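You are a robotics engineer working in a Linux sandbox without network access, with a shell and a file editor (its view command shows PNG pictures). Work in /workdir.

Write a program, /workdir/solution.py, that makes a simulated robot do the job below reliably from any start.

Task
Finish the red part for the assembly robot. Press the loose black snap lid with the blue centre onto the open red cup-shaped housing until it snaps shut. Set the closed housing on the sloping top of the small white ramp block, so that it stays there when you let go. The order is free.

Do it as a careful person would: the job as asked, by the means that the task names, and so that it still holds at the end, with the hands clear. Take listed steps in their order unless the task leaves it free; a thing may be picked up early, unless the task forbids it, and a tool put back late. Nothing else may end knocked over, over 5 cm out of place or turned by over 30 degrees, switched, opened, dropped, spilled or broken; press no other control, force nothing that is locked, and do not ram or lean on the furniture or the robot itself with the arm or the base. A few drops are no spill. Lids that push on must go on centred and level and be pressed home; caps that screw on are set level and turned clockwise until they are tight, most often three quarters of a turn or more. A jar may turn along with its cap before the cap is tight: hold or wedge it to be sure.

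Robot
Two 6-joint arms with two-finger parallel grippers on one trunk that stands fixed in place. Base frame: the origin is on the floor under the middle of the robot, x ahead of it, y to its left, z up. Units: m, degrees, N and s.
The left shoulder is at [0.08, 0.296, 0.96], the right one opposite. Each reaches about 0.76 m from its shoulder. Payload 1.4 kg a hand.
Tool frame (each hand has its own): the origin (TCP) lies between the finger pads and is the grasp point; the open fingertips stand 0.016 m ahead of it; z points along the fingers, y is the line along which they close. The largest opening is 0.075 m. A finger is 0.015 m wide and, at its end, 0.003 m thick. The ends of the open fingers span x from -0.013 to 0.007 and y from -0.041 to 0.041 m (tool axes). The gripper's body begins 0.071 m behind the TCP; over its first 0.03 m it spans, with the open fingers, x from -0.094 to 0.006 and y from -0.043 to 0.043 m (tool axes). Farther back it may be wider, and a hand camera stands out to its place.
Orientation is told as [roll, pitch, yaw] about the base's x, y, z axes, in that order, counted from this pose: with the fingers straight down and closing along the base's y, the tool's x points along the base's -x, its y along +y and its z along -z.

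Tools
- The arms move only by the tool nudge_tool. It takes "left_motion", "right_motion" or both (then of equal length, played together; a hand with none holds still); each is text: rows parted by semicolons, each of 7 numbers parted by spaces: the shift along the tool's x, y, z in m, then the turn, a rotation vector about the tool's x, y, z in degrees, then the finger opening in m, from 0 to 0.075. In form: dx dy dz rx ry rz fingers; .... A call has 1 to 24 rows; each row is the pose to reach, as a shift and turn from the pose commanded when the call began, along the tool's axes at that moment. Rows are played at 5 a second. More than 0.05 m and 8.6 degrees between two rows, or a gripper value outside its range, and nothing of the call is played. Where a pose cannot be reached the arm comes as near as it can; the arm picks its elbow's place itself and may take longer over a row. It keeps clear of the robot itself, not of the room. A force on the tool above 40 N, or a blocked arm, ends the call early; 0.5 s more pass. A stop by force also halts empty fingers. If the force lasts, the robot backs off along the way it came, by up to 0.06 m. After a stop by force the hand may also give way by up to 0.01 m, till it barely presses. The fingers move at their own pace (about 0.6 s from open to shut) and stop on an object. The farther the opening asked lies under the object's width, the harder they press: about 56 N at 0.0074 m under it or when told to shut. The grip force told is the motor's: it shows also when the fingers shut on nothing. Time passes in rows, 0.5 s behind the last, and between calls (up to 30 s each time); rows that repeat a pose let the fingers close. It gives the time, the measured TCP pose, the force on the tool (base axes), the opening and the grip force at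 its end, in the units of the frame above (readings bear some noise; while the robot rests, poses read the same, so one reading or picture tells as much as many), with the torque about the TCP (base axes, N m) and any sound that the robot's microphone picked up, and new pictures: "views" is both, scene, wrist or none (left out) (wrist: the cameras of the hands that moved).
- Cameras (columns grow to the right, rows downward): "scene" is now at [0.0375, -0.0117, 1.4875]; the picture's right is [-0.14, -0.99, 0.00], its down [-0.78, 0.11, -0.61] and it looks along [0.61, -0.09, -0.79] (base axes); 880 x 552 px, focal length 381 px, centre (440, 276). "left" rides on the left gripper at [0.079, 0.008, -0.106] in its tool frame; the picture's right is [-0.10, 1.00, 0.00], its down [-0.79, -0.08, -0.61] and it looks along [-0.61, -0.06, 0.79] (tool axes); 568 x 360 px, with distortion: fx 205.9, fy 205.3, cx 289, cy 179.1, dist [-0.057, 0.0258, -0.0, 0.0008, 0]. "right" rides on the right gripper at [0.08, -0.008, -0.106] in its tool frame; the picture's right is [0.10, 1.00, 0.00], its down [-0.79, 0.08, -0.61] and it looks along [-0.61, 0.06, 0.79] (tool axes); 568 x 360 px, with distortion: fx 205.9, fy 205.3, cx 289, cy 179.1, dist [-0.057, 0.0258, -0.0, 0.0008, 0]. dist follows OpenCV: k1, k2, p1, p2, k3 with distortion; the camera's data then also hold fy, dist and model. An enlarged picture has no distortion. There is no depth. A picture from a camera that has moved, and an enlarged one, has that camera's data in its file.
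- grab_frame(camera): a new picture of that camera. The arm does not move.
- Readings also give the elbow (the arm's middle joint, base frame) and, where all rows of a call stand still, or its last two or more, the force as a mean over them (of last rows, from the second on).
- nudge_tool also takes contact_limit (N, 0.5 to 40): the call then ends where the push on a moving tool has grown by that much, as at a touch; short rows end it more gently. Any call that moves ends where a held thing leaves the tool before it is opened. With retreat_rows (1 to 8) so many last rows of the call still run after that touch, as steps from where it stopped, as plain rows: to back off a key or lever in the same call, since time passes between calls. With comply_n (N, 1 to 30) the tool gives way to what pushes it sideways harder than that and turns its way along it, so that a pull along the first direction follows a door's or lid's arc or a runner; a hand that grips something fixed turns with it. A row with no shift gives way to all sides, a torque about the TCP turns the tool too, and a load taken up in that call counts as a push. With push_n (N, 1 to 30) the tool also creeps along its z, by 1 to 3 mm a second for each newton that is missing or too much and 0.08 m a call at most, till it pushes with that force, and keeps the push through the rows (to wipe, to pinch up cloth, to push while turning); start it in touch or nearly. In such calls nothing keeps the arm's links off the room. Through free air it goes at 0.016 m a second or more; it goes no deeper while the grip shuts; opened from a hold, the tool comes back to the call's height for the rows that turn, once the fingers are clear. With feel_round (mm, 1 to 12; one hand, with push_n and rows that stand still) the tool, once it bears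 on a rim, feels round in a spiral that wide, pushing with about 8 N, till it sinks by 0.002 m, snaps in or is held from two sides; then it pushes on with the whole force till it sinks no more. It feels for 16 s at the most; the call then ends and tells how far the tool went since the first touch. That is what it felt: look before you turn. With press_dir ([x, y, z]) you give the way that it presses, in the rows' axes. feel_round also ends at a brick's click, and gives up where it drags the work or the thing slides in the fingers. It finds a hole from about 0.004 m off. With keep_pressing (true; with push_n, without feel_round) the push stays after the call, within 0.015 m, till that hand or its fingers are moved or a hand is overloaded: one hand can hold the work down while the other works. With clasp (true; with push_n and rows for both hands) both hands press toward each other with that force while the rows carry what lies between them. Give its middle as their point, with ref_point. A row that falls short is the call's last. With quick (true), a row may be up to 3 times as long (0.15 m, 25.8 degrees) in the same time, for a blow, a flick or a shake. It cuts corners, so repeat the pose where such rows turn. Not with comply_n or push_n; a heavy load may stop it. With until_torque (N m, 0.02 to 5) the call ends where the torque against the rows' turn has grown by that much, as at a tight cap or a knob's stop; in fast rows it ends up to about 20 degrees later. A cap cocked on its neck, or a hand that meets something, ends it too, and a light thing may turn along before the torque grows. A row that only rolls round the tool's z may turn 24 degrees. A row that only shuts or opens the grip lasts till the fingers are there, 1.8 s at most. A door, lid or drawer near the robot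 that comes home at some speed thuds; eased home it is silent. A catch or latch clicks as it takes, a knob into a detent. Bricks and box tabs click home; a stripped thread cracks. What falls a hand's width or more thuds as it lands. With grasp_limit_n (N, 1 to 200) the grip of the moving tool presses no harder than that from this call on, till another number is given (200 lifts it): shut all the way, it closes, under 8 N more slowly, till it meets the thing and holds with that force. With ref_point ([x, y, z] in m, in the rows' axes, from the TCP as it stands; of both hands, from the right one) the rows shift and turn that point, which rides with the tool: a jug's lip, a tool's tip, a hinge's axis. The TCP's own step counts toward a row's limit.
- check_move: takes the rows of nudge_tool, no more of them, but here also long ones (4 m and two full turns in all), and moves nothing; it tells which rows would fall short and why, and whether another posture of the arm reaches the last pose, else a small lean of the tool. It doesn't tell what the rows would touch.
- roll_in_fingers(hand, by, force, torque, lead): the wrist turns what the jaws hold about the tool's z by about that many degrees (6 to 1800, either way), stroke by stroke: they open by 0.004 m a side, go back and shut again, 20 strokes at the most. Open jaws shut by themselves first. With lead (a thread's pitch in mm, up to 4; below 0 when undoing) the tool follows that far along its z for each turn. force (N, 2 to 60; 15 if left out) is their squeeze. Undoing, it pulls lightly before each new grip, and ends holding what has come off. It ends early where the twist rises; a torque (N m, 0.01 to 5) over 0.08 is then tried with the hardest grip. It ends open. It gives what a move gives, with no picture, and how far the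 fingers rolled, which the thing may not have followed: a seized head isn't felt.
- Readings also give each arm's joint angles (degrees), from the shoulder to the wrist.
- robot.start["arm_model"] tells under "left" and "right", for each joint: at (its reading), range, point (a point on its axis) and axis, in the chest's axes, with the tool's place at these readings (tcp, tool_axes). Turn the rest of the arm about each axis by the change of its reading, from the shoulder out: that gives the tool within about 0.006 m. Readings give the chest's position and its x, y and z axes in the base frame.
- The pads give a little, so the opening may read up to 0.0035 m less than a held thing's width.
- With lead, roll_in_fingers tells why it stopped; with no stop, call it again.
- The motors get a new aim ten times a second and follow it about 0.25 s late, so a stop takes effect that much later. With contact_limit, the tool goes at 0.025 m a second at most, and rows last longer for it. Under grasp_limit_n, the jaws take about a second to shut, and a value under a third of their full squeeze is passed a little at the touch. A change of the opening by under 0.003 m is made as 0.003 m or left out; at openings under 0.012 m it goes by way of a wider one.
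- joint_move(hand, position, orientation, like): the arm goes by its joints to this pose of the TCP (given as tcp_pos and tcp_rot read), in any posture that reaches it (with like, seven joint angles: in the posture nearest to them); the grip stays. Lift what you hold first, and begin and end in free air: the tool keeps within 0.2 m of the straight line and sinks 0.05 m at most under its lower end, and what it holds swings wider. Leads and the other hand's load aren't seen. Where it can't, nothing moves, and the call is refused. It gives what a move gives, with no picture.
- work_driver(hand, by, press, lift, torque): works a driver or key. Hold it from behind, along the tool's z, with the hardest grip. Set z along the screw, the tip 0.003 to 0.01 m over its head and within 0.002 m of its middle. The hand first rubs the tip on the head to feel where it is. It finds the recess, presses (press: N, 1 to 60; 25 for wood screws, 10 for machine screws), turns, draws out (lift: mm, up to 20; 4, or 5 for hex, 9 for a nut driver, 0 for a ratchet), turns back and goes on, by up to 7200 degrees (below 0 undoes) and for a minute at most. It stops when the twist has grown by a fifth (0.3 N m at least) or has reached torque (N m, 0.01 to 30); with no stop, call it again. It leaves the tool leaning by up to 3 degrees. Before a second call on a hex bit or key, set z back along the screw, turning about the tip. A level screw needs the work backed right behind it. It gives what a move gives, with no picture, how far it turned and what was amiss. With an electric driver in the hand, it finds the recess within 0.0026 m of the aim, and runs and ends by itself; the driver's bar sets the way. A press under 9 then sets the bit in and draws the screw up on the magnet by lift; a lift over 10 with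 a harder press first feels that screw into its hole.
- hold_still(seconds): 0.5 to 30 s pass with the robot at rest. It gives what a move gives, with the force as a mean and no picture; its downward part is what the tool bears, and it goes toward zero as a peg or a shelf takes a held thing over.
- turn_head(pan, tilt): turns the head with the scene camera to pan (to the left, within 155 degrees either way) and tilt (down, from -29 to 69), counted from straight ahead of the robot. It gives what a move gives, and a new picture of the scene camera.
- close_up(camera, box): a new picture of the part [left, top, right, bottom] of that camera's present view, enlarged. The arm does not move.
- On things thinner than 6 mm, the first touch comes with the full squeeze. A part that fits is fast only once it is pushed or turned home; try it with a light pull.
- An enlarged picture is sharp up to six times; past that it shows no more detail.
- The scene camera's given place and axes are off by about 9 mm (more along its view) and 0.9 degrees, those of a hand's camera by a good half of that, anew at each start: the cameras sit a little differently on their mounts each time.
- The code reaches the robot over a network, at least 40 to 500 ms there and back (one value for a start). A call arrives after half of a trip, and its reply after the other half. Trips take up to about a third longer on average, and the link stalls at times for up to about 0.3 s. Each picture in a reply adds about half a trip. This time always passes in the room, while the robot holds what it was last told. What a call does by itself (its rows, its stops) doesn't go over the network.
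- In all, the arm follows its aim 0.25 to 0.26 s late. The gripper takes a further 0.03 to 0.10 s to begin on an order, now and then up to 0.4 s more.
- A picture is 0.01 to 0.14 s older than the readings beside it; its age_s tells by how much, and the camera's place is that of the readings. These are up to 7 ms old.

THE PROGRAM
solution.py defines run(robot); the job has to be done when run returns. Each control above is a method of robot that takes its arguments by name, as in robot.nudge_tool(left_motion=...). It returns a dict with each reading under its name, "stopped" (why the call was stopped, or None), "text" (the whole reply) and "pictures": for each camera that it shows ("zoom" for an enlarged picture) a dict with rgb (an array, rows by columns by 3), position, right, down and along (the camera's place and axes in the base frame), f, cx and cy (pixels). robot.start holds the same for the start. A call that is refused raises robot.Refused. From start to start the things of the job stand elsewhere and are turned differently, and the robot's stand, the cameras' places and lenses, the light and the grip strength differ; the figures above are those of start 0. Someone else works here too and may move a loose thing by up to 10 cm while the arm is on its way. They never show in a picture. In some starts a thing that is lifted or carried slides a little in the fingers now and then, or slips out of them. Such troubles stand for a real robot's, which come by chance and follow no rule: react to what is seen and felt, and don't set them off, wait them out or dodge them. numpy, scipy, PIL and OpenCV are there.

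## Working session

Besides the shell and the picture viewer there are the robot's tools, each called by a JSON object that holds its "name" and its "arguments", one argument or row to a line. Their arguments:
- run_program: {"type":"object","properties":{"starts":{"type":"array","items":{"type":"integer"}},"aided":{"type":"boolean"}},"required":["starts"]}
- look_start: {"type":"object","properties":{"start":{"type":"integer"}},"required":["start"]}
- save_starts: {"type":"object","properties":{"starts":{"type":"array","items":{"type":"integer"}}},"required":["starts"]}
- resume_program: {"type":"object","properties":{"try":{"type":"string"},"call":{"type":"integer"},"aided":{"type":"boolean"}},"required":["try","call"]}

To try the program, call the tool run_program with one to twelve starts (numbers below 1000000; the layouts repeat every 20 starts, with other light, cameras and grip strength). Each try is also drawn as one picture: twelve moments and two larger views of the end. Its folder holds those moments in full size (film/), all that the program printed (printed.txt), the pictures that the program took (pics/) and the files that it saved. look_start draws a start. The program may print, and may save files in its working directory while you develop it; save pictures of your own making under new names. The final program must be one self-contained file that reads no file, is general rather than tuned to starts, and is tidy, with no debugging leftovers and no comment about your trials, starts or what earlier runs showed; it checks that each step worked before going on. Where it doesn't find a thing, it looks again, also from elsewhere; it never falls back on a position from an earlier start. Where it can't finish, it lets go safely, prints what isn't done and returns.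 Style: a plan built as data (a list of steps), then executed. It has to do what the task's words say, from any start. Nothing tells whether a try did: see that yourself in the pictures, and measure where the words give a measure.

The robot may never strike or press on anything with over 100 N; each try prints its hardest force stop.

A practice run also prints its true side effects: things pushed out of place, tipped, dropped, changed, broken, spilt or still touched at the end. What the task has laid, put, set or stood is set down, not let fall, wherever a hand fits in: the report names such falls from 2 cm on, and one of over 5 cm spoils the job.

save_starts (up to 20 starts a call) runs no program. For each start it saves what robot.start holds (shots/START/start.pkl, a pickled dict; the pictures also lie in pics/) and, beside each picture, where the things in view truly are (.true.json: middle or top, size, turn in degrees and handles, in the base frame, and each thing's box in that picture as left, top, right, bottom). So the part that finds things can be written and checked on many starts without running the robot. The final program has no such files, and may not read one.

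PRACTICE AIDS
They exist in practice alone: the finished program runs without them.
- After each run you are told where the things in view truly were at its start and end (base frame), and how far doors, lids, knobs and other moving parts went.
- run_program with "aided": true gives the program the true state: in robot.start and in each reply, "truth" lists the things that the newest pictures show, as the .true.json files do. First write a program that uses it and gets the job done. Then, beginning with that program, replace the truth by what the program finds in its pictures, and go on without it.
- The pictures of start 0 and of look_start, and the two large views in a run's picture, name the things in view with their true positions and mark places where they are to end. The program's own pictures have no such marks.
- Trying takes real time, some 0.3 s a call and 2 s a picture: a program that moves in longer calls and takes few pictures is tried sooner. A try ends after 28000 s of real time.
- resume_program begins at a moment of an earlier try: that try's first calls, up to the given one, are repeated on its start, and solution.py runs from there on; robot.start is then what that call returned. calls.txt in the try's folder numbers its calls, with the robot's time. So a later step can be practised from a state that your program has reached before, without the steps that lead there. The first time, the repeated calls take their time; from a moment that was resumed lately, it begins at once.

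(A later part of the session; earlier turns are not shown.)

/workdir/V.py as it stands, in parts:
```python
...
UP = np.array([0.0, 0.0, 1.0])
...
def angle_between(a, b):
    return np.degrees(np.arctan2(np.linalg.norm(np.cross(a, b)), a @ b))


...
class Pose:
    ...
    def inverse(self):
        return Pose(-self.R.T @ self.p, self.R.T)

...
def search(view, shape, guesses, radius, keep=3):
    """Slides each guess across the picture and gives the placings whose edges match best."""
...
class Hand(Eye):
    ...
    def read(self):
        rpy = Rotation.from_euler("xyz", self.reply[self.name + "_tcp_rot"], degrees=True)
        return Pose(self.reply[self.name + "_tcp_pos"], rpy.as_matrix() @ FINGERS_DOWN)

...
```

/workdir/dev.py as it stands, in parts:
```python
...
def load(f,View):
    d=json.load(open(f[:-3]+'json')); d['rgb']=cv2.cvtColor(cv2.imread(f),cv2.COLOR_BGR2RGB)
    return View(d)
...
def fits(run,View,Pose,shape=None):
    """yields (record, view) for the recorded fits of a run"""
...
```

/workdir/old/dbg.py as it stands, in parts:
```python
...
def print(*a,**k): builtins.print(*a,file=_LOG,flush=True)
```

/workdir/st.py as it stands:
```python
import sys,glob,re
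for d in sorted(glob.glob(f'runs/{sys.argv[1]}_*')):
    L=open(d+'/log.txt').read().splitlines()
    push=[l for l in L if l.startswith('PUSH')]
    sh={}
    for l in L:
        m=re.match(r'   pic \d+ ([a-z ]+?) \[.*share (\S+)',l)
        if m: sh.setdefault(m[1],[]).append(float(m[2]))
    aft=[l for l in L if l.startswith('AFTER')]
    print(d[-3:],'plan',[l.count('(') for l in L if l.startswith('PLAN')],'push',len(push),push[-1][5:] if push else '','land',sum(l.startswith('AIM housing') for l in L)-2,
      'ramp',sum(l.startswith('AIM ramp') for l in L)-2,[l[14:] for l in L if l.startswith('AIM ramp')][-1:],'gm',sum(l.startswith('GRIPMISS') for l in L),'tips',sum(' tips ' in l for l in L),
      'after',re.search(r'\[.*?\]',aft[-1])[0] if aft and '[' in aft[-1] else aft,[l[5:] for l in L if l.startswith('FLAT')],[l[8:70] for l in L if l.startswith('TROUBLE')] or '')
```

{"name": "run_program", "arguments": {
  "starts": [173,106,151,115,195,204,235,260,239,223]
}}

```text
start 173: the program ran to its end; ended at 229 s after 190 calls; force stops 0; side effects: none; picture: runs/042_start173/film.png
truly, at the start (base frame, m): flanged housing middle [0.48, 0.004, 0.932], turned -56.0 degrees; steep ramp block middle [0.513, 0.176, 0.938], turned 158.0 degrees; card box middle [0.645, 0.338, 0.95], turned 21.0 degrees; snap lid middle [0.5, -0.173, 0.925], turned 0.0 degrees; bench scale tare button middle [0.594, -0.623, 0.939], slid to -0.0 (shut 0.0, open 0.002)
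truly, at the end (base frame, m): flanged housing middle [0.505, 0.184, 0.951], turned -37.0 degrees; steep ramp block middle [0.513, 0.176, 0.938], turned 158.0 degrees; snap lid middle [0.5, 0.186, 0.964], turned 56.0 degrees; bench scale tare button middle [0.594, -0.623, 0.939], slid to -0.0 (shut 0.0, open 0.002); card box middle [0.645, 0.338, 0.95], turned 21.0 degrees; blue kit tray middle [0.665, -0.368, 0.926], turned 0.0 degrees; workpiece middle [0.665, -0.343, 0.936], turned 120.0 degrees; fixture board middle [0.669, 0.574, 0.923], turned 0.0 degrees
truly, parts that move: bench scale tare button slides from 0 (shut) to 2 (open) mm: -0 at the start, -0 to -0 on the way, -0 at the end; feed belt key slides from 0 (shut) to 3 (open) mm: -0 at the start, -0 to -0 on the way, -0 at the end; place key slides from 0 (shut) to 3 (open) mm: -0 at the start, -0 to -0 on the way, -0 at the end
A step failed: the housing seems to have been moved.
Done: the lid is snapped shut and the closed housing stands on the ramp.

start 106: the program ran to its end; ended at 166 s after 165 calls; force stops 0; side effects: none; picture: runs/042_start106/film.png
truly, at the start (base frame, m): flanged housing middle [0.487, 0.049, 0.932], turned 87.0 degrees; steep ramp block middle [0.47, 0.128, 0.938], turned -97.0 degrees; snap lid middle [0.55, -0.082, 0.925], turned 0.0 degrees; card box middle [0.695, 0.288, 0.95], turned 21.0 degrees; blue kit tray middle [0.715, -0.277, 0.926], turned 0.0 degrees; workpiece middle [0.715, -0.252, 0.936], turned 120.0 degrees
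truly, at the end (base frame, m): flanged housing middle [0.466, 0.119, 0.951], turned 102.0 degrees; steep ramp block middle [0.47, 0.128, 0.938], turned -97.0 degrees; bench scale tare button middle [0.644, -0.532, 0.939], slid to -0.0 (shut 0.0, open 0.002); snap lid middle [0.466, 0.113, 0.964], turned 32.0 degrees; workpiece middle [0.549, 0.76, 0.933], turned 50.0 degrees; workpiece middle [0.523, 0.796, 0.933], turned 0.0 degrees
truly, parts that move: bench scale tare button slides from 0 (shut) to 2 (open) mm: -0 at the start, -0 to -0 on the way, -0 at the end
Done: the lid is snapped shut and the closed housing stands on the ramp.

start 151: the program ran to its end; ended at 157 s after 141 calls; force stops 0; side effects: none; picture: runs/042_start151/film.png
truly, at the start (base frame, m): flanged housing middle [0.476, 0.08, 0.932], turned 39.0 degrees; steep ramp block middle [0.515, 0.195, 0.938], turned 92.0 degrees; card box middle [0.645, 0.238, 0.95], turned 21.0 degrees; bench scale tare button middle [0.594, -0.579, 0.939], slid to -0.0 (shut 0.0, open 0.002); fixture board middle [0.669, 0.474, 0.923], turned 0.0 degrees; snap lid middle [0.5, -0.129, 0.925], turned 0.0 degrees
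truly, at the end (base frame, m): flanged housing middle [0.516, 0.205, 0.951], turned 46.0 degrees; steep ramp block middle [0.515, 0.196, 0.938], turned 92.0 degrees; workpiece middle [0.499, 0.71, 0.933], turned 50.0 degrees; workpiece middle [0.473, 0.746, 0.933], turned 0.0 degrees; bench scale tare button middle [0.594, -0.579, 0.939], slid to -0.0 (shut 0.0, open 0.002); snap lid middle [0.516, 0.211, 0.964], turned 42.0 degrees; small plastic case middle [0.407, 0.568, 0.662], turned 0.0 degrees; fixture board middle [0.669, 0.474, 0.923], turned 0.0 degrees; blue kit tray middle [0.665, -0.324, 0.926], turned 0.0 degrees; bench scale middle [0.68, -0.524, 0.929], turned -90.0 degrees
truly, parts that move: bench scale tare button slides from 0 (shut) to 2 (open) mm: -0 at the start, -0 to -0 on the way, -0 at the end
Done: the lid is snapped shut and the closed housing stands on the ramp.

start 115: the program ran to its end; ended at 288 s after 202 calls; force stops 0; side effects: none; picture: runs/042_start115/film.png
truly, at the start (base frame, m): flanged housing middle [0.508, 0.031, 0.932], turned -104.0 degrees; steep ramp block middle [0.559, 0.201, 0.938], turned -14.0 degrees; bench scale tare button middle [0.594, -0.531, 0.939], slid to -0.0 (shut 0.0, open 0.002); card box middle [0.645, 0.438, 0.95], turned 21.0 degrees; snap lid middle [0.5, -0.081, 0.925], turned 0.0 degrees
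truly, at the end (base frame, m): flanged housing middle [0.567, 0.191, 0.951], turned -84.0 degrees; steep ramp block middle [0.559, 0.201, 0.938], turned -14.0 degrees; bench scale tare button middle [0.594, -0.531, 0.939], slid to -0.0 (shut 0.0, open 0.002); card box middle [0.645, 0.438, 0.95], turned 21.0 degrees; snap lid middle [0.572, 0.189, 0.964], turned 45.0 degrees; gauge probe middle [0.655, -0.625, 1.092], slid to -0.0 (shut 0.0, open 0.05); bench scale middle [0.68, -0.476, 0.929], turned -90.0 degrees
truly, parts that move: bench scale tare button slides from 0 (shut) to 2 (open) mm: -0 at the start, -0 to -0 on the way, -0 at the end; feed belt key slides from 0 (shut) to 3 (open) mm: -0 at the start, -0 to -0 on the way, -0 at the end; gauge probe slides from 0 (shut) to 50 (open) mm: -0 at the start, -0 to -0 on the way, -0 at the end; place key slides from 0 (shut) to 3 (open) mm: -0 at the start, -0 to -0 on the way, -0 at the end
Done: the lid is snapped shut and the closed housing stands on the ramp.

start 195: the program ran to its end; ended at 411 s after 290 calls; force stops 0; side effects: none; picture: runs/042_start195/film.png
truly, at the start (base frame, m): flanged housing middle [0.508, 0.031, 0.932], turned -104.0 degrees; steep ramp block middle [0.559, 0.201, 0.938], turned -14.0 degrees; bench scale tare button middle [0.594, -0.531, 0.939], slid to -0.0 (shut 0.0, open 0.002); card box middle [0.645, 0.438, 0.95], turned 21.0 degrees; snap lid middle [0.5, -0.081, 0.925], turned 0.0 degrees
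truly, at the end (base frame, m): flanged housing middle [0.568, 0.196, 0.951], turned -82.0 degrees; steep ramp block middle [0.559, 0.201, 0.938], turned -14.0 degrees; bench scale tare button middle [0.594, -0.531, 0.939], slid to -0.0 (shut 0.0, open 0.002); card box middle [0.645, 0.438, 0.95], turned 21.0 degrees; snap lid middle [0.573, 0.195, 0.964], turned 42.0 degrees; gauge probe middle [0.655, -0.625, 1.092], slid to -0.0 (shut 0.0, open 0.05); bench scale middle [0.68, -0.476, 0.929], turned -90.0 degrees
truly, parts that move: bench scale tare button slides from 0 (shut) to 2 (open) mm: -0 at the start, -0 to -0 on the way, -0 at the end; gauge probe slides from 0 (shut) to 50 (open) mm: -0 at the start, -0 to -0 on the way, -0 at the end; feed belt key slides from 0 (shut) to 3 (open) mm: -0 at the start, -0 to -0 on the way, -0 at the end; place key slides from 0 (shut) to 3 (open) mm: -0 at the start, -0 to -0 on the way, -0 at the end
A step failed: the housing is not where it was.
A step failed: the housing is hard to reach.
A step failed: the housing is hard to reach.
Done: the lid is snapped shut and the closed housing stands on the ramp.

start 204: the program ran to its end; ended at 153 s after 108 calls; force stops 0; side effects: none; picture: runs/042_start204/film.png
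truly, at the start (base frame, m): flanged housing middle [0.476, -0.007, 0.932], turned -179.0 degrees; steep ramp block middle [0.489, 0.139, 0.938], turned -36.0 degrees; card box middle [0.645, 0.338, 0.95], turned 21.0 degrees; bench scale tare button middle [0.594, -0.624, 0.939], slid to -0.0 (shut 0.0, open 0.002); snap lid middle [0.5, -0.174, 0.925], turned 0.0 degrees
truly, at the end (base frame, m): flanged housing middle [0.495, 0.131, 0.951], turned -163.0 degrees; steep ramp block middle [0.489, 0.139, 0.938], turned -36.0 degrees; bench scale tare button middle [0.594, -0.624, 0.939], slid to -0.0 (shut 0.0, open 0.002); snap lid middle [0.5, 0.128, 0.964], turned 36.0 degrees; card box middle [0.645, 0.338, 0.95], turned 21.0 degrees; workpiece middle [0.499, 0.81, 0.933], turned 50.0 degrees; blue kit tray middle [0.665, -0.369, 0.926], turned 0.0 degrees; fixture board middle [0.669, 0.574, 0.923], turned 0.0 degrees; workpiece middle [0.665, -0.344, 0.936], turned 120.0 degrees
truly, parts that move: bench scale tare button slides from 0 (shut) to 2 (open) mm: -0 at the start, -0 to -0 on the way, -0 at the end; feed belt key slides from 0 (shut) to 3 (open) mm: -0 at the start, -0 to -0 on the way, -0 at the end; place key slides from 0 (shut) to 3 (open) mm: -0 at the start, -0 to -0 on the way, -0 at the end
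Done: the lid is snapped shut and the closed housing stands on the ramp.

start 235: the program ran to its end; ended at 163 s after 150 calls; force stops 0; side effects: none; picture: runs/042_start235/film.png
truly, at the start (base frame, m): flanged housing middle [0.508, 0.031, 0.932], turned -104.0 degrees; steep ramp block middle [0.559, 0.201, 0.938], turned -14.0 degrees; bench scale tare button middle [0.594, -0.531, 0.939], slid to -0.0 (shut 0.0, open 0.002); card box middle [0.645, 0.438, 0.95], turned 21.0 degrees; snap lid middle [0.5, -0.081, 0.925], turned 0.0 degrees
truly, at the end (base frame, m): flanged housing middle [0.568, 0.195, 0.951], turned -95.0 degrees; steep ramp block middle [0.559, 0.201, 0.938], turned -14.0 degrees; bench scale tare button middle [0.594, -0.531, 0.939], slid to -0.0 (shut 0.0, open 0.002); card box middle [0.645, 0.438, 0.95], turned 21.0 degrees; snap lid middle [0.573, 0.193, 0.964], turned 43.0 degrees; gauge probe middle [0.655, -0.625, 1.092], slid to -0.0 (shut 0.0, open 0.05); bench scale middle [0.68, -0.476, 0.929], turned -90.0 degrees
truly, parts that move: bench scale tare button slides from 0 (shut) to 2 (open) mm: -0 at the start, -0 to -0 on the way, -0 at the end; feed belt key slides from 0 (shut) to 3 (open) mm: -0 at the start, -0 to -0 on the way, -0 at the end; gauge probe slides from 0 (shut) to 50 (open) mm: -0 at the start, -0 to -0 on the way, -0 at the end; place key slides from 0 (shut) to 3 (open) mm: -0 at the start, -0 to -0 on the way, -0 at the end
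Done: the lid is snapped shut and the closed housing stands on the ramp.

start 260: the program ran to its end; ended at 246 s after 172 calls; force stops 0; side effects: none; picture: runs/042_start260/film.png
truly, at the start (base frame, m): flanged housing middle [0.514, -0.045, 0.932], turned 53.0 degrees; steep ramp block middle [0.576, 0.085, 0.938], turned 52.0 degrees; snap lid middle [0.55, -0.111, 0.925], turned 0.0 degrees; card box middle [0.695, 0.288, 0.95], turned 21.0 degrees; workpiece middle [0.715, -0.281, 0.936], turned 120.0 degrees; blue kit tray middle [0.715, -0.306, 0.926], turned 0.0 degrees
truly, at the end (base frame, m): flanged housing middle [0.585, 0.091, 0.951], turned 40.0 degrees; steep ramp block middle [0.577, 0.085, 0.938], turned 52.0 degrees; bench scale tare button middle [0.644, -0.561, 0.939], slid to -0.0 (shut 0.0, open 0.002); workpiece middle [0.549, 0.76, 0.933], turned 50.0 degrees; workpiece middle [0.523, 0.796, 0.933], turned 0.0 degrees; small plastic case middle [0.457, 0.618, 0.662], turned 0.0 degrees
truly, parts that move: bench scale tare button slides from 0 (shut) to 2 (open) mm: -0 at the start, -0 to -0 on the way, -0 at the end
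A step failed: the housing is not where it was.
Done: the lid is snapped shut and the closed housing stands on the ramp.

start 239: the program ran to its end; ended at 220 s after 158 calls; force stops 0; side effects: none; picture: runs/042_start239/film.png
truly, at the start (base frame, m): flanged housing middle [0.456, -0.086, 0.932], turned -138.0 degrees; steep ramp block middle [0.495, 0.101, 0.938], turned -64.0 degrees; card box middle [0.645, 0.338, 0.95], turned 21.0 degrees; snap lid middle [0.5, -0.187, 0.925], turned 0.0 degrees; bench scale tare button middle [0.594, -0.637, 0.939], slid to -0.0 (shut 0.0, open 0.002)
truly, at the end (base frame, m): flanged housing middle [0.495, 0.09, 0.951], turned -119.0 degrees; steep ramp block middle [0.495, 0.1, 0.938], turned -64.0 degrees; bench scale tare button middle [0.594, -0.637, 0.939], slid to -0.0 (shut 0.0, open 0.002); card box middle [0.645, 0.338, 0.95], turned 21.0 degrees; blue kit tray middle [0.665, -0.382, 0.926], turned 0.0 degrees; workpiece middle [0.499, 0.81, 0.933], turned 50.0 degrees; workpiece middle [0.665, -0.357, 0.936], turned 120.0 degrees
truly, parts that move: bench scale tare button slides from 0 (shut) to 2 (open) mm: -0 at the start, -0 to -0 on the way, -0 at the end; feed belt key slides from 0 (shut) to 3 (open) mm: -0 at the start, -0 to -0 on the way, -0 at the end; place key slides from 0 (shut) to 3 (open) mm: -0 at the start, -0 to -0 on the way, -0 at the end
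Done: the lid is snapped shut and the closed housing stands on the ramp.

start 223: the program ran to its end; ended at 124 s after 113 calls; force stops 0; side effects: none; picture: runs/042_start223/film.png
truly, at the start (base frame, m): flanged housing middle [0.463, -0.079, 0.932], turned 124.0 degrees; steep ramp block middle [0.491, 0.164, 0.938], turned 13.0 degrees; card box middle [0.645, 0.338, 0.95], turned 21.0 degrees; bench scale tare button middle [0.594, -0.603, 0.939], slid to -0.0 (shut 0.0, open 0.002); snap lid middle [0.5, -0.153, 0.925], turned 0.0 degrees
truly, at the end (base frame, m): flanged housing middle [0.501, 0.162, 0.951], turned 150.0 degrees; steep ramp block middle [0.491, 0.164, 0.938], turned 13.0 degrees; bench scale tare button middle [0.594, -0.603, 0.939], slid to -0.0 (shut 0.0, open 0.002); snap lid middle [0.507, 0.163, 0.964], turned 40.0 degrees; card box middle [0.645, 0.338, 0.95], turned 21.0 degrees; workpiece middle [0.499, 0.81, 0.933], turned 50.0 degrees
truly, parts that move: bench scale tare button slides from 0 (shut) to 2 (open) mm: -0 at the start, -0 to -0 on the way, -0 at the end; feed belt key slides from 0 (shut) to 3 (open) mm: -0 at the start, -0 to -0 on the way, -0 at the end; place key slides from 0 (shut) to 3 (open) mm: -0 at the start, -0 to -0 on the way, -0 at the end
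Done: the lid is snapped shut and the closed housing stands on the ramp.
```

```bash
cd /workdir && export OMP_NUM_THREADS=1; python3 st.py 042 | cut -c1-290; grep -c "pop" runs/042_*/log.txt | tr '\n' ' '; echo; for f in runs/042_*/log.txt runs/041_*/log.txt; do echo -n "$f "; grep -h "^GRIP closed" $f | tail -1| sed 's/GRIP closed housing//' | tr '\n' ' '; grep "^SIGHT ramp" $f | tail -1 | sed 's/.*tip in part//; s/skew.*//'; done; grep -E "^(PLAN|SIGHT|PUSH|STEP|TROUBLE|ARRIVE)" runs/042_start195/log.txt | cut -c1-150 | head -70
```

```text
106 plan [3] push 4 20.0 True land 1 ramp 1 ['0.0'] gm 8 tips 6 after [ 0.17  0.01 -0.07] ['[ 0.   1.6 -0.6] 0.1 -0.5 0.77'] 
115 plan [3] push 6 16.0 True land 4 ramp 1 ['8.0'] gm 11 tips 4 after [ 0.15  0.03 -0.06] ['[ 0.8 -4.  -0.7] 0.3 -0.5 0.69'] 
151 plan [3] push 1 22.0 True land 3 ramp 1 ['0.0'] gm 7 tips 5 after [ 0.32  0.02 -0.19] ['[-0.   2.5 -0.4] 0.4 -0.3 0.82'] 
173 plan [3, 3] push 5 18.0 True land 2 ramp 1 ['0.0'] gm 9 tips 4 after [ 0.22  0.07 -0.23] ['[-0.1 -0.5 -0.7] 1.0 -0.3 0.84'] ['the housing seems to have been moved']
195 plan [3, 2, 2, 2] push 2 18.0 True land 5 ramp 1 ['12.0'] gm 29 tips 4 after [-0.16  0.12 -0.02] ['[ 0.9  1.7 -0.7] 0.5 -0.5 0.73'] ['the housing is not where it was', 'the housing is hard to reach', 'the housing is hard to reach']
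204 plan [2] push 1 8.0 True land 1 ramp 2 ['0.0'] gm 5 tips 4 after [ 0.16 -0.02 -0.02] ['[ 1.6  1.6 -1.7] 0.8 -1.4 0.77'] 
223 plan [2] push 2 18.0 True land 2 ramp 1 ['0.0'] gm 5 tips 4 after [ 0.19 -0.01 -0.16] ['[-0.3  0.3  0.3] 2.2 1.1 0.85'] 
235 plan [3] push 1 24.0 True land 5 ramp 1 ['8.0'] gm 8 tips 4 after [ 0.08 -0.01  0.01] ['[ 1.   0.2 -0.8] 0.5 -0.6 0.78'] 
239 plan [2] push 6 20.0 True land 5 ramp 2 ['0.0'] gm 3 tips 4 after [-0.08 -0.05  0.17] ['[-0.7 -1.4  0.7] 0.3 0.8 0.81'] 
260 plan [3, 3] push 1 20.0 True land 1 ramp 2 ['0.0'] gm 11 tips 5 after [ 0.33  0.   -0.14] ['[ 0.3  0.3 -0.3] 0.7 0.0 0.91'] ['the housing is not where it was']
runs/042_start106/log.txt:0 runs/042_start115/log.txt:0 runs/042_start151/log.txt:0 runs/042_start173/log.txt:0 runs/042_start195/log.txt:0 runs/042_start204/log.txt:0 runs/042_start223/log.txt:0 runs/042_start235/log.txt:0 runs/042_start239/log.txt:0 runs/042_start260/log.txt:0 
runs/042_start106/log.txt  [ 0.3 -0.5 28.1]  [ 0.3 -0.5 28.1] g 28.1 
runs/042_start115/log.txt  [ 1.  -1.1 27. ]  [ 1.  -1.1 27.1] g 45.6 
runs/042_start151/log.txt  [ 0.6 -0.2 26.7]  [ 0.6 -0.2 26.7] g 28.1 
runs/042_start173/log.txt  [-0.8  0.5 28.1]  [-0.5  0.3 29.3] g 35.0 
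runs/042_start195/log.txt  [ 1.  -0.6 25.9]  [ 1.  -0.6 26. ] g 42.9 
runs/042_start204/log.txt  [ 0.   0.3 26.7]  [ 0.1  0.2 26.7] g 40.6 
runs/042_start223/log.txt  [-0.2  0.1 26. ]  [-0.3  0.2 26.1] g 36.8 
runs/042_start235/log.txt  [-0.3  0.2 26.9]  [-0.4  0.2 26.9] g 45.9 
runs/042_start239/log.txt  [ 0.4 -0.2 25.2]  [ 0.5 -0.4 25.2] g 40.0 
runs/042_start260/log.txt  [ 0.4 -0.4 26.2]  [ 0.5 -0.4 26.2] g 42.5 
runs/041_start315/log.txt  [ 0.3  0.  27.6]  [ 0.2  0.  27.6] g 45.7 
runs/041_start320/log.txt  [ 0.3 -0.3 28.1]  [ 0.4 -0.3 28.2] g 46.4 
runs/041_start321/log.txt  [-0.3  0.2 27. ]  [-0.2  0.1 27. ] g 27.7 
runs/041_start322/log.txt  [ 0.3 -0.1 26.8]  [ 0.4 -0.1 26.8] g 27.9 
runs/041_start323/log.txt  [-0.7  0.7 27.3]  [-0.8  0.7 27.4] g 36.6 
runs/041_start333/log.txt  [ 0.4 -0.2 26.4]  [ 0.5 -0.2 26.3] g 28.1 
runs/041_start334/log.txt  [-0.2  0.3 27.1]  [-0.2  0.2 27.2] g 30.4 
runs/041_start335/log.txt  [ 0.2  0.  27.3]  [ 0.1  0.1 27.4] g 42.2 
runs/041_start336/log.txt  [ 1.  -0.3 27.4]  [ 1.  -0.3 27.5] g 27.5 
runs/041_start337/log.txt  [-0.5  0.4 26.6]  [-0.4  0.4 26.8] g 48.7 
runs/041_start338/log.txt  [ 0.5 -0.7 27.7]  [ 0.5 -0.7 27.7] g 27.7 
runs/041_start339/log.txt  [-0.4  0.2 27.9]  [-0.3  0.1 27.9] g 40.2 
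PLAN [('r', 'housing', 'free spot'), ('r', 'lid', 'housing'), ('l', 'closed housing', 'ramp')]
STEP pick right housing free spot
ARRIVE housing [30.  7. -4.]
TROUBLE the housing is not where it was
PLAN [('r', 'lid', 'housing'), ('l', 'closed housing', 'ramp')]
STEP pick right lid housing
ARRIVE lid [28.  4. -5.]
STEP press_home right lid housing
ARRIVE housing [1. 2. 1.]
TROUBLE the housing is hard to reach
PLAN [('r', 'lid', 'housing'), ('l', 'closed housing', 'ramp')]
STEP pick right lid housing
ARRIVE lid [25.  4. -7.]
STEP press_home right lid housing
ARRIVE housing [4. 2. 3.]
TROUBLE the housing is hard to reach
PLAN [('l', 'lid', 'housing'), ('l', 'closed housing', 'ramp')]
STEP pick left lid housing
ARRIVE lid [ 31.  16. -10.]
STEP press_home left lid housing
ARRIVE housing [ 1. -0. -1.]
SIGHT housing rtz [-0.87  1.   16.19] ang 1.7 tip in part [ 0.6 -0.7  5.1] g 34.1 skew [ 0.3 -5.6 -0.2]
SIGHT housing rtz [ 3.21 -1.1  15.21] ang 1.1 tip in part [ 0.4 -0.3  5.2] g 34.1 skew [ 0.2 -5.4 -0.1]
SIGHT housing rtz [-0.66 -1.91  8.5 ] ang 0.2 tip in part [ 0.6 -0.6  5.1] g 34.2 skew [ 0.2 -5.5 -0.1]
SIGHT housing rtz [-0.13 -1.12  8.96] ang 0.2 tip in part [ 0.5 -0.6  5.1] g 34.1 skew [ 0.2 -5.7 -0.1]
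SIGHT housing rtz [ 0.42 -0.93  3.53] ang 0.2 tip in part [ 0.6 -0.8  5.1] g 33.7 skew [ 0.2 -5.7 -0.1]
PUSH 22.0 False
SIGHT housing rtz [-0.26 -0.01  1.31] ang 1.5 tip in part [ 0.5 -0.6  5. ] g 32.8 skew [ 0.2 -5.8 -0.1]
PUSH 18.0 True
STEP review left lid housing
STEP pick left closed housing ramp
ARRIVE closed housing [ 34.  14. -16.]
STEP set_on_ramp left closed housing ramp
ARRIVE ramp [1. 1. 7.]
SIGHT ramp rtz [ 0.71 -0.45 17.91] ang 0.4 tip in part [ 0.8 -0.5 26.1] g 42.9 skew [ 0.6 -4.6 -0.2]
SIGHT ramp rtz [0.47 2.14 8.3 ] ang 0.3 tip in part [ 0.9 -0.6 26.1] g 42.8 skew [ 0.6 -4.4 -0.2]
SIGHT ramp rtz [-0.08  1.93 -0.08] ang 1.4 tip in part [ 1.  -0.6 26. ] g 42.9 skew [ 0.5 -4.4 -0.1]
STEP review left closed housing ramp
```

```bash
cd /workdir && grep -B14 -A3 "heard" runs/042_start204/log.txt | cut -c1-210; sed -n '/^GRIP closed/,/ONRAMP/p' runs/042_start173/log.txt | cut -c1-190 | head -40
```

```text
AIM housing lean 0.0
   r t49.5 at [479.1 -11.  967.7] q [34.5 42.6 49.9 62.2 89.8  0. ] lag [-0.02 -1.07  0.75 -0.56 -0.2   0.1 ] F [5.0, 3.0, 1.2] w 0.0384 53.7 
      miss r,t,z [ 0.1 -0.9 -0.9]
   pic 20 lid top [ 0.4814 -0.0095  0.9476] lean [-0.   0.1] share 0.95
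   pic 21 housing [ 0.482  -0.01    0.9165] lean [-0.1  0. ] share 0.97
SIGHT housing rtz [-0.2   0.7   8.98] ang 0.1 tip in part [-1.1 -0.3  3.5] g 27.5 skew [ 0.2 -2.2 -0.1]
   r t51.5 at [478.5 -11.5 962.2] q [34.5 42.8 50.7 61.7 89.8  0. ] lag [ 0.    1.51 -0.8   0.5   0.    0.  ] F [-0.9, -1.2, 0.5] w 0.0384 53.8 
   pic 22 lid top [ 0.4807 -0.01    0.942 ] lean [-0.2  0.4] share 0.88
   pic 23 housing [ 0.4818 -0.01    0.9159] lean [0.  0.1] share 0.96
SIGHT housing rtz [-0.96  0.63  4.04] ang 0.4 tip in part [-1.1 -0.3  3.5] g 27.5 skew [ 0.3 -2.3 -0.1]
   r t52.9 at [478.4 -10.8 961.1] q [34.6 43.  50.5 61.8 89.9  0. ] lag [-0.1   1.64  0.2  -0.1  -0.1   0.  ] F [-0.4, -1.0, 2.6] w 0.0384 54.6 
   pic 24 lid top [ 0.4806 -0.0094  0.941 ] lean [-0.3  0.4] share 0.86
   pic 25 housing [ 0.4816 -0.0095  0.9157] lean [-0.2 -0. ] share 0.97
SIGHT housing rtz [-0.81  0.6   3.19] ang 0.4 tip in part [-1.1 -0.3  3.5] g 27.5 skew [ 0.1 -2.4 -0.1]
   r t54.9 at [479.2 -10.6 956.7] q [34.5 43.6 50.5 61.6 89.9  0.1] lag [ 0.    3.86  1.98  0.82 -0.09 -0.1 ] F [2.8, 2.2, 13.2] w 0.0384 53.8 {'heard': 'snap'}
   r t56.6 at [480.5 -10.  958.4] q [34.5 44.  49.3 62.3 89.9  0.1] lag [ 0.    0.64  1.41 -0.57 -0.12 -0.09] F [-7.3, -4.2, -1.4] w 0.0384 53.9 
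PUSH 8.0 True
   pic 26 lid top [ 0.4826 -0.0086  0.9382] lean [-0.2  0.6] share 0.85
GRIP closed housing [-0.8  0.5 28.1]
STEP set_on_ramp left closed housing ramp
AIM ramp lean 0.0
   l t206.0 at [432.6  63.4 984. ] q [31.4 20.1 82.1 48.7 87.3  0. ] lag [ 0.1  -0.1  -0.55  0.43  0.2   0.2 ] F [-2.2, 1.5, -2.7] w 0.0384 51.2 
      miss r,t,z [ 0.2  0.1 -0.4]
   pic 75 closed housing [0.4346 0.0617 0.9393] lean [-0.3  0.4] share 0.9
   l t208.7 at [ 505.6  182.5 1013.6] q [ 12.2   6.9 102.2  20.1  82.9   0.8] lag [-0.02 -1.1   1.11 -0.89  0.73  0.91] F [7.4, -1.3, 2.4] w 0.0384 51.2 
      miss r,t,z [ 0.6 -0.7  0.2]
   pic 76 closed housing [0.5201 0.176  0.9706] lean [ -6.6 -13.2] share 0.96
   pic 77 ramp [0.5171 0.172  0.9227] lean [-0.9 -0.2] share 0.74
   pic 78 ramp [0.5196 0.1728 0.9204] lean [-0.4  0.2] share 0.7
ARRIVE ramp [ 3. -1.  1.]
AIM ramp lean 0.0
   l t212.0 at [ 505.2  182.8 1000.9] q [ 12.1   3.1 114.5   3.8  83.3   2.5] lag [ 0.1  -0.99  0.69 -0.55  0.19  0.45] F [5.6, -1.0, 0.7] w 0.0384 50.3 
      miss r,t,z [-0.7  0.  -1.5]
   pic 79 closed housing [0.525  0.1757 0.9602] lean [ -7.7 -20.3] share 0.95
   pic 80 ramp [0.5171 0.174  0.9223] lean [ 0.1 -0.1] share 0.7
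SIGHT ramp rtz [ 2.16  0.22 14.51] ang 0.5 tip in part [-0.6  0.3 29.4] g 35.1 skew [-2.5  1.9  1.8]
AIM ramp lean 0.0
   l t213.8 at [502.9 183.  996.5] q [ 12.2   2.6 116.4   2.   83.5   2.4] lag [ 0.27 -0.84  0.54 -0.42  0.49  0.1 ] F [4.6, -1.3, 1.3] w 0.0384 51.3 
      miss r,t,z [0.2 0.1 0.2]
   pic 81 closed housing [0.5229 0.176  0.9559] lean [ -7.6 -20.7] share 0.96
   pic 82 ramp [0.5171 0.173  0.9221] lean [-0.1 -0.1] share 0.75
SIGHT ramp rtz [-0.12  0.76 10.5 ] ang 0.0 tip in part [-0.5  0.3 29.4] g 35.1 skew [-2.5  2.   1.8]
   l t216.2 at [503.3 183.9 988.5] q [ 12.1   3.5 116.8   1.5  83.5   2.4] lag [ 0.1   0.55 -0.4   0.5   0.    0.  ] F [-1.5, 0.1, -0.1] w 0.0384 50.7 
   pic 83 closed housing [0.5227 0.177  0.9476] lean [ -7.5 -19.9] share 0.94
   pic 84 ramp [0.516  0.1744 0.9217] lean [0.3 0.6] share 0.76
SIGHT ramp rtz [0.44 0.73 2.63] ang 0.4 tip in part [-0.5  0.3 29.3] g 35.0 skew [-2.4  1.4  1.8]
   l t217.8 at [503.3 183.9 988.7] q [ 12.1   3.5 116.8   1.5  83.5   2.4] lag [0. 0. 0. 0. 0. 0.] F [-0.5, -0.2, -0.4] w 0.0384 50.6 
   l t219.5 at [503.3 184.  988.7] q [ 12.1   3.5 116.8   1.5  83.5   2.4] lag [0. 0. 0. 0. 0. 0.] F [1.0, -0.05, 0.24] w 0.075 0.2 
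   l t221.0 at [ 472.7  194.6 1013. ] q [ 11.2  -5.2 120.2   6.   82.6   2. ] lag [ 0.22 -0.55  0.35  1.18  0.23 -0.21] F [6.5, -1.8, 1.2] w 0.075 0.1 
      miss r,t,z [1.2 1.2 2.4]
   pic 85 closed housing [0.5135 0.1829 0.9414] lean [ -7.5 -20.7] share 0.89
   pic 86 closed housing [0.5135 0.183  0.9414] lean [ -7.4 -20.7] share 0.89
   pic 87 ramp [0.5167 0.1773 0.9227] lean [-0.1 -0.9] share 0.84
FLAT [-0.1 -0.5 -0.7] 1.0 -0.3 0.84
ONRAMP [ 0.9 -3.4  0.5]
```

```bash
cd /workdir && export OMP_NUM_THREADS=1; grep -B7 -A3 "pic 11 housing" runs/019_start106/log.txt | cut -c1-200; echo; grep -B7 -A3 "pic 12 housing" runs/025_start151/log.txt | cut -c1-200; echo; grep -B4 -A2 "left the tool" runs/027_start173/log.txt | cut -c1-260; cat > t26.py <<'E'
# slides of the load in the fingers, in the part's frame, over all debug runs
import glob,pickle,re,numpy as np
from V import *
n=0
for d in sorted(glob.glob('runs/0[1234][0-9]_*')):
    try: L=open(d+'/log.txt').read().splitlines(); f=open(d+'/fits.pkl','rb')
    except: continue
    F={}
    while True:
        try: r=pickle.load(f); F[r['n']]=r
        except Exception: break
    w=0; step=''; landed=False
    for l in L:
        m=re.search(r' w (0\.\d+) (\S+)',l)
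        if m: w=float(m[1])
        if l.startswith('STEP'): step=l[5:]; k=0
        m=re.match(r'   pic (\d+) ([a-z ]+?) \[',l)
        if m and 0.033<w<0.047 and int(m[1]) in F and step and not step.startswith('pick'):
            r=F[int(m[1])]
            k+=1
            if k>2 or r['shape']=='ramp' or (r['shape']=='housing' and 'lid' in step): continue
            n+=1
            g,p=Pose(*r['guess']),Pose(*r['pose'])
            h={'lid top':.0046,'housing':.011}.get(r['shape'],.027 if d>'runs/039' else .012)
            s=(g.inverse()@(p@(UP*h))-UP*h)*1000; a=angle_between(g.axis,p.axis)
            if a>2.5 or np.linalg.norm(s)>1.2: print(d[5:],r['shape'],k,s.round(1),round(a,1),round(r['share'],2))
print(n)
E
python3 t26.py
```

```text
STEP set_down left housing free spot
AIM free spot lean 0.0
   l t21.7 at [490.9  49.2 962.9] q [29.3 37.3 60.2 56.  87.5  0.4] lag [ 0.3   0.61 -0.36  0.22  0.2   0.1 ] F [-6.7, 3.4, -3.6] w 0.0378 50.2 
      miss r,t,z [ 0.   1.7 -1.3]
   pic 10 housing [0.4934 0.0486 0.9346] lean [-0.1  0.1] share 0.89
   l t23.4 at [418.6  -6.2 964.3] q [39.5 30.  71.4 52.2 87.3  0.3] lag [ 0.45 -0.51  0.14 -0.34  0.2   0.1 ] F [7.2, -4.3, 1.8] w 0.0388 0.1 
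      miss r,t,z [-1.3  0.7  0.1]
   pic 11 housing [ 0.4202 -0.008   0.9258] lean [-2.3 -0.1] share 0.97
   l t25.1 at [418.6  -6.1 960.9] q [39.5 30.6 71.2 52.4 87.2  0.3] lag [ 0.    0.58  0.2  -0.2   0.1   0.  ] F [-5.2, 3.8, -1.6] w 0.036 49.2 
   l t25.9 at [418.5  -6.2 956.8] q [39.5 31.1 71.1 52.4 87.2  0.2] lag [0.   0.68 0.1  0.   0.   0.1 ] F [-4.4, 2.9, -2.1] w 0.036 49.6 
   l t26.6 at [419.4  -6.7 955.1] q [39.5 31.6 70.7 52.6 87.2  0.2] lag [ 0.    0.68  0.4  -0.2   0.    0.  ] F [-5.3, 4.3, -2.2] w 0.036 49.9 

GRIPMISS [-0.8  0.4 -2.2]
   l t22.5 at [484.2  91.6 938.6] q [25.5 37.2 64.6 58.2 88.  -0.2] lag [-0.1   0.56  0.3  -0.1  -0.1   0.1 ] F [-2.7, 0.75, 0.78] w 0.0371 58.7 
   pic 11 housing [0.4853 0.0911 0.9106] lean [ 0.  -0.3] share 0.9
STEP set_down left housing free spot
AIM free spot lean 0.0
   l t24.4 at [485.6  91.6 954.2] q [25.3 38.1 59.5 62.6 87.9 -0.2] lag [0.2  0.25 0.1  0.1  0.1  0.  ] F [5.8, -3.2, 2.2] w 0.036 58.1 
      miss r,t,z [ 1.3  0.6 -1.4]
   pic 12 housing [0.4876 0.0911 0.9189] lean [-1.3 -5.4] share 0.94
   l t27.4 at [375.    9.2 954.6] q [41.8 26.4 77.5 56.5 87.7  0.1] lag [ 0.12 -0.81  0.48 -0.45  0.2   0.34] F [5.4, -3.6, 1.9] w 0.036 58.0 
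      miss r,t,z [-0.7 -1.  -1. ]
   pic 13 housing [0.3766 0.0082 0.9193] lean [-2.8 -4.5] share 0.95

AIM free spot lean 0.0
   l t90.8 at [552.1  18.  966.6] q [29.1 44.2 51.8 46.  87.9  1.3] lag [-0.1  -0.55 -0.06 -0.14  0.    0.  ] F [8.7, -4.9, 2.8] w 0.0375 50.7 
      miss r,t,z [-1.1 -0.7 -1.2]
   pic 23 housing [0.5554 0.0158 0.9404] lean [-2.6 -3.4] share 0.92
TROUBLE the left hand was stopped: stopped in row 15 (left hand): the held thing left the tool; the commanded pose is now the measured one
   l t96.5 at [ 420.2  -15.5 1009.9] q [40.5 23.9 72.9 48.2 87.8 -0.2] lag [ 0.1   0.73 -0.67  0.69  0.    0.1 ] F [-7.3, 6.2, -4.3] w 0.0 38.8 
      miss r,t,z [ 0.4  1.  -1.4]
--
   r t120.1 at [ 500.  -169.6  986.2] q [15.8 22.4 78.9 47.7 88.1  0.1] lag [ 0.   -0.47 -0.07 -0.11  0.    0.  ] F [-0.7, -0.4, -2.3] w 0.0384 51.5 
      miss r,t,z [-0.   0.6  4. ]
   pic 35 lid top [ 0.5025 -0.1688  0.9656] lean [ 0.2 -1.2] share 0.9
INJECT drop lid 1.0
TROUBLE the right hand was stopped: stopped in row 4 (right hand): the held thing left the tool; the commanded pose is now the measured one
   r t123.7 at [ 480.1  -99.9 1010.3] q [24.8 24.4 70.8 53.6 88.3  0.4] lag [ 0.    0.8  -0.98  0.84 -0.1   0.1 ] F [-5.3, -2.7, -2.2] w 0.0 39.7 
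      miss r,t,z [ 0.2  0.2 -1.3]
019_start106 housing 2 [ -0.6  -0.4 -10.2] 2.2 0.97
020_start124 closed housing 2 [ 1.  -0.8 -0.6] 1.3 0.77
025_start115 closed housing 1 [-1.2  1.2 -0.6] 4.6 0.73
025_start115 closed housing 2 [-0.5  0.4  1.5] 4.7 0.64
025_start146 closed housing 2 [ 0.5 -0.6 -0.7] 3.7 0.9
025_start151 housing 1 [ 0.   0.3 -7.3] 5.5 0.94
029_start204 closed housing 2 [ 1.6 -1.3 -0.7] 1.8 0.65
029_start217 closed housing 1 [ 0.2 -0.1 -1.3] 1.1 0.81
030_start195 closed housing 1 [-2.1  1.3 -0.9] 7.1 0.69
030_start195 closed housing 2 [-0.3  0.2  1.7] 5.4 0.63
030_start196 closed housing 2 [ 0.1 -0.4 -0.3] 2.5 0.85
033_start235 closed housing 1 [ 1.7 -2.3 -0.3] 4.1 0.66
033_start235 closed housing 2 [-1.5  2.1  0.4] 3.8 0.65
033_start239 closed housing 2 [-1.3  1.4  0.3] 1.1 0.82
035_start251 housing 2 [ 0.   0.2 -2.2] 1.7 0.9
035_start260 closed housing 1 [-0.6  2.   0.7] 2.0 0.74
035_start260 closed housing 2 [ 0.6 -2.3 -0.8] 1.6 0.68
035_start264 closed housing 2 [ 1.5 -1.1 -0.7] 2.6 0.67
035_start264 closed housing 2 [ 0.9 -0.9 -0.5] 1.4 0.7
038_start293 closed housing 2 [-6.1  4.7  8.1] 8.0 0.43
038_start295 closed housing 1 [ 1.9 -1.5  1.3] 7.7 0.69
038_start295 closed housing 2 [-2.3  1.7  0.7] 2.5 0.63
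040_start313 lid top 1 [-1.2  1.   0.8] 0.7 0.98
040_start314 lid top 1 [ 1.6 -0.8 -0.7] 0.4 0.95
040_start316 lid top 1 [ 1.6 -1.7 -1.3] 1.5 0.99
040_start316 closed housing 2 [ 0.2 -0.2 -0.4] 3.2 0.95
040_start318 lid top 1 [ 3.7 -4.  -3. ] 2.4 0.97
040_start319 lid top 1 [ 5.6 -5.6 -2.4] 1.3 0.99
040_start319 lid top 2 [-3.2 -3.9  3.1] 2.6 0.97
041_start335 housing 2 [-0.1  0.1 -0.4] 4.2 0.91
042_start106 housing 2 [ -0.2  -0.2 -12.5] 1.2 0.94
042_start173 closed housing 2 [-0.5  0.4 -1.3] 7.2 0.96
890
```

```bash
cd /workdir && cat exp4.py; for d in runs/027_*; do echo "$d: $(grep INJECT $d/log.txt | tr '\n' ';') $(tail -1 $d/printed.txt)"; done; grep -B6 -A6 " 0\.[0-9] *$" runs/042_start106/log.txt | grep -E "w 0.03[0-9]* 0\." | head; grep -A14 "STEP set_down" runs/042_start106/log.txt | cut -c1-200
```

```text
# ---- fault injection (test build only)
_left = {LID: 1, CLOSED: 1}
_travel = Hand.travel
_rng = [None]
def _faulty(self, goal, stride=0.035):
    if stride == 0.02 and _left.get(self.load):
        _left[self.load] -= 1
        f = _rng[0].choice([0.4, 0.7, 0.85, 1.0])
        DBGSAY("INJECT drop", NAME[self.load], f)
        _travel(self, self.pose.toward(goal, f), stride)
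        self.robot.nudge_tool(**{self.name + "_motion": "0 0 0 0 0 0 0.046;0 0 0 0 0 0 0.046"})
        self.drive(np.zeros(6), hold=3)
    _travel(self, goal, stride)
Hand.travel = _faulty
Hand.heard = lambda self, word: False
_run = run
def run(robot):
    _rng[0] = np.random.default_rng(int(np.asarray(robot.start["pictures"]["scene"]["rgb"], np.int64).sum()))
    _run(robot)
runs/027_start163: INJECT drop lid 0.85;INJECT drop closed housing 1.0; Done: the lid is snapped shut and the closed housing stands on the ramp.
runs/027_start164: INJECT drop lid 0.7;INJECT drop closed housing 0.85; Done: the lid is snapped shut and the closed housing stands on the ramp.
runs/027_start165: INJECT drop lid 0.85; Not done: the lid is not snapped shut, and the housing is not on the ramp.
runs/027_start167: INJECT drop lid 0.4;INJECT drop closed housing 0.7; Not done: the closed housing is not seen to stand on the ramp.
runs/027_start169: INJECT drop lid 1.0;INJECT drop closed housing 0.4; Done: the lid is snapped shut and the closed housing stands on the ramp.
runs/027_start170: INJECT drop lid 1.0;INJECT drop closed housing 0.4; Done: the lid is snapped shut and the closed housing stands on the ramp.
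runs/027_start173: INJECT drop lid 1.0;INJECT drop closed housing 0.4; Done: the lid is snapped shut and the closed housing stands on the ramp.
runs/027_start174: INJECT drop lid 1.0;INJECT drop closed housing 1.0; Done: the lid is snapped shut and the closed housing stands on the ramp.
   l t30.9 at [486.6  47.5 966.3] q [29.8 37.1 59.7 57.1 87.7  0.4] lag [ 0.    0.67 -0.38  0.26  0.    0.  ] F [-10.3, 7.3, -5.1] w 0.0388 0.3 
STEP set_down left housing free spot
AIM free spot lean 0.0
   l t30.9 at [486.6  47.5 966.3] q [29.8 37.1 59.7 57.1 87.7  0.4] lag [ 0.    0.67 -0.38  0.26  0.    0.  ] F [-10.3, 7.3, -5.1] w 0.0388 0.3 
      miss r,t,z [-0.2 -0.5 -0.5]
   pic 15 housing [0.4883 0.0462 0.9377] lean [-0.3  0. ] share 0.92
   l t32.9 at [418.2  -6.3 965. ] q [39.7 30.3 70.7 52.9 87.7  0.2] lag [ 0.33 -0.74  0.1   0.01  0.    0.2 ] F [4.8, -3.4, 0.6] w 0.036 49.2 
      miss r,t,z [ 0.   1.3 -1.8]
   pic 16 housing [ 0.4195 -0.0082  0.924 ] lean [-1.2 -0.6] share 0.94
   l t34.6 at [418.   -5.9 960.8] q [39.7 30.8 70.7 53.  87.7  0.2] lag [ 0.    0.68  0.   -0.1   0.    0.  ] F [-2.3, 2.7, -1.4] w 0.036 49.3 
   l t35.6 at [418.2  -6.2 959.6] q [39.7 31.  70.8 52.9 87.7  0.2] lag [ 0.    0.98 -0.1   0.1   0.    0.  ] F [-1.1, 0.3, 1.1] w 0.036 49.6 
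   l t36.3 at [418.1  -6.6 959.3] q [39.8 31.2 70.4 53.2 87.9  0.2] lag [-0.1   1.16  0.4  -0.3  -0.2   0.  ] F [-4.3, 4.4, -1.6] w 0.036 49.6 
   l t37.1 at [418.3  -6.6 959.1] q [39.8 31.2 70.4 53.1 87.8  0.2] lag [0.   1.54 0.   0.1  0.1  0.  ] F [-4.1, 4.0, 0.3] w 0.036 49.7 
   pic 17 housing [ 0.4192 -0.0081  0.918 ] lean [-0.5 -0. ] share 0.96
   l t38.2 at [419.9  -6.1 960.6] q [39.6 31.4 69.9 53.4 87.7  0.2] lag [ 0.2 -0.2  0.5 -0.3  0.1  0. ] F [6.8, -5.4, 3.0] w 0.036 49.9 
   l t39.6 at [419.1  -6.8 959.9] q [39.7 31.4 69.9 53.4 87.8  0.2] lag [ 0.1 -0.2  0.5 -0.3  0.   0. ] F [-1.07, 1.2, -1.23] w 0.0563 0.0 
```

```bash
cd /workdir && cat > t27.py <<'E'
import glob,re,collections
cnt=collections.Counter()
for d in sorted(glob.glob('runs/0[1234][0-9]_*')):
    try: L=open(d+'/log.txt').read().splitlines()
    except: continue
    step='';ev=[]
    for l in L:
        if l.startswith('STEP'):
            step=l[5:]; cnt[step.split()[0]]+=1
        if l.startswith('TROUBLE'): step='recover'
        m=re.search(r' t(\S+) at .* w (0\.\d+) (\S+)',l)
        if m and 0.033<float(m[2])<0.047 and float(m[3])<30: ev.append((step.split()[0] if step else '',m[1],m[2],m[3]))
    if ev: print(d[5:],ev[:6],len(ev))
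print(cnt)
E
python3 t27.py
```

```text
019_start106 [('set_down', '23.4', '0.0388', '0.1')] 1
020_start127 [('set_on_ramp', '119.1', '0.0397', '0.3')] 1
020_start129 [('press_home', '24.8', '0.039', '0.4')] 1
030_start193 [('press_home', '104.6', '0.0397', '0.2')] 1
034_start255 [('set_on_ramp', '117.7', '0.0396', '0.4')] 1
039_start304 [('press_home', '25.7', '0.0396', '0.1')] 1
040_start316 [('recover', '208.6', '0.0397', '0.1')] 1
042_start106 [('set_down', '30.9', '0.0388', '0.3')] 1
Counter({'pick': 534, 'review': 363, 'set_on_ramp': 192, 'press_home': 186, 'set_down': 81, 'park': 10, '_exp': 5})
```

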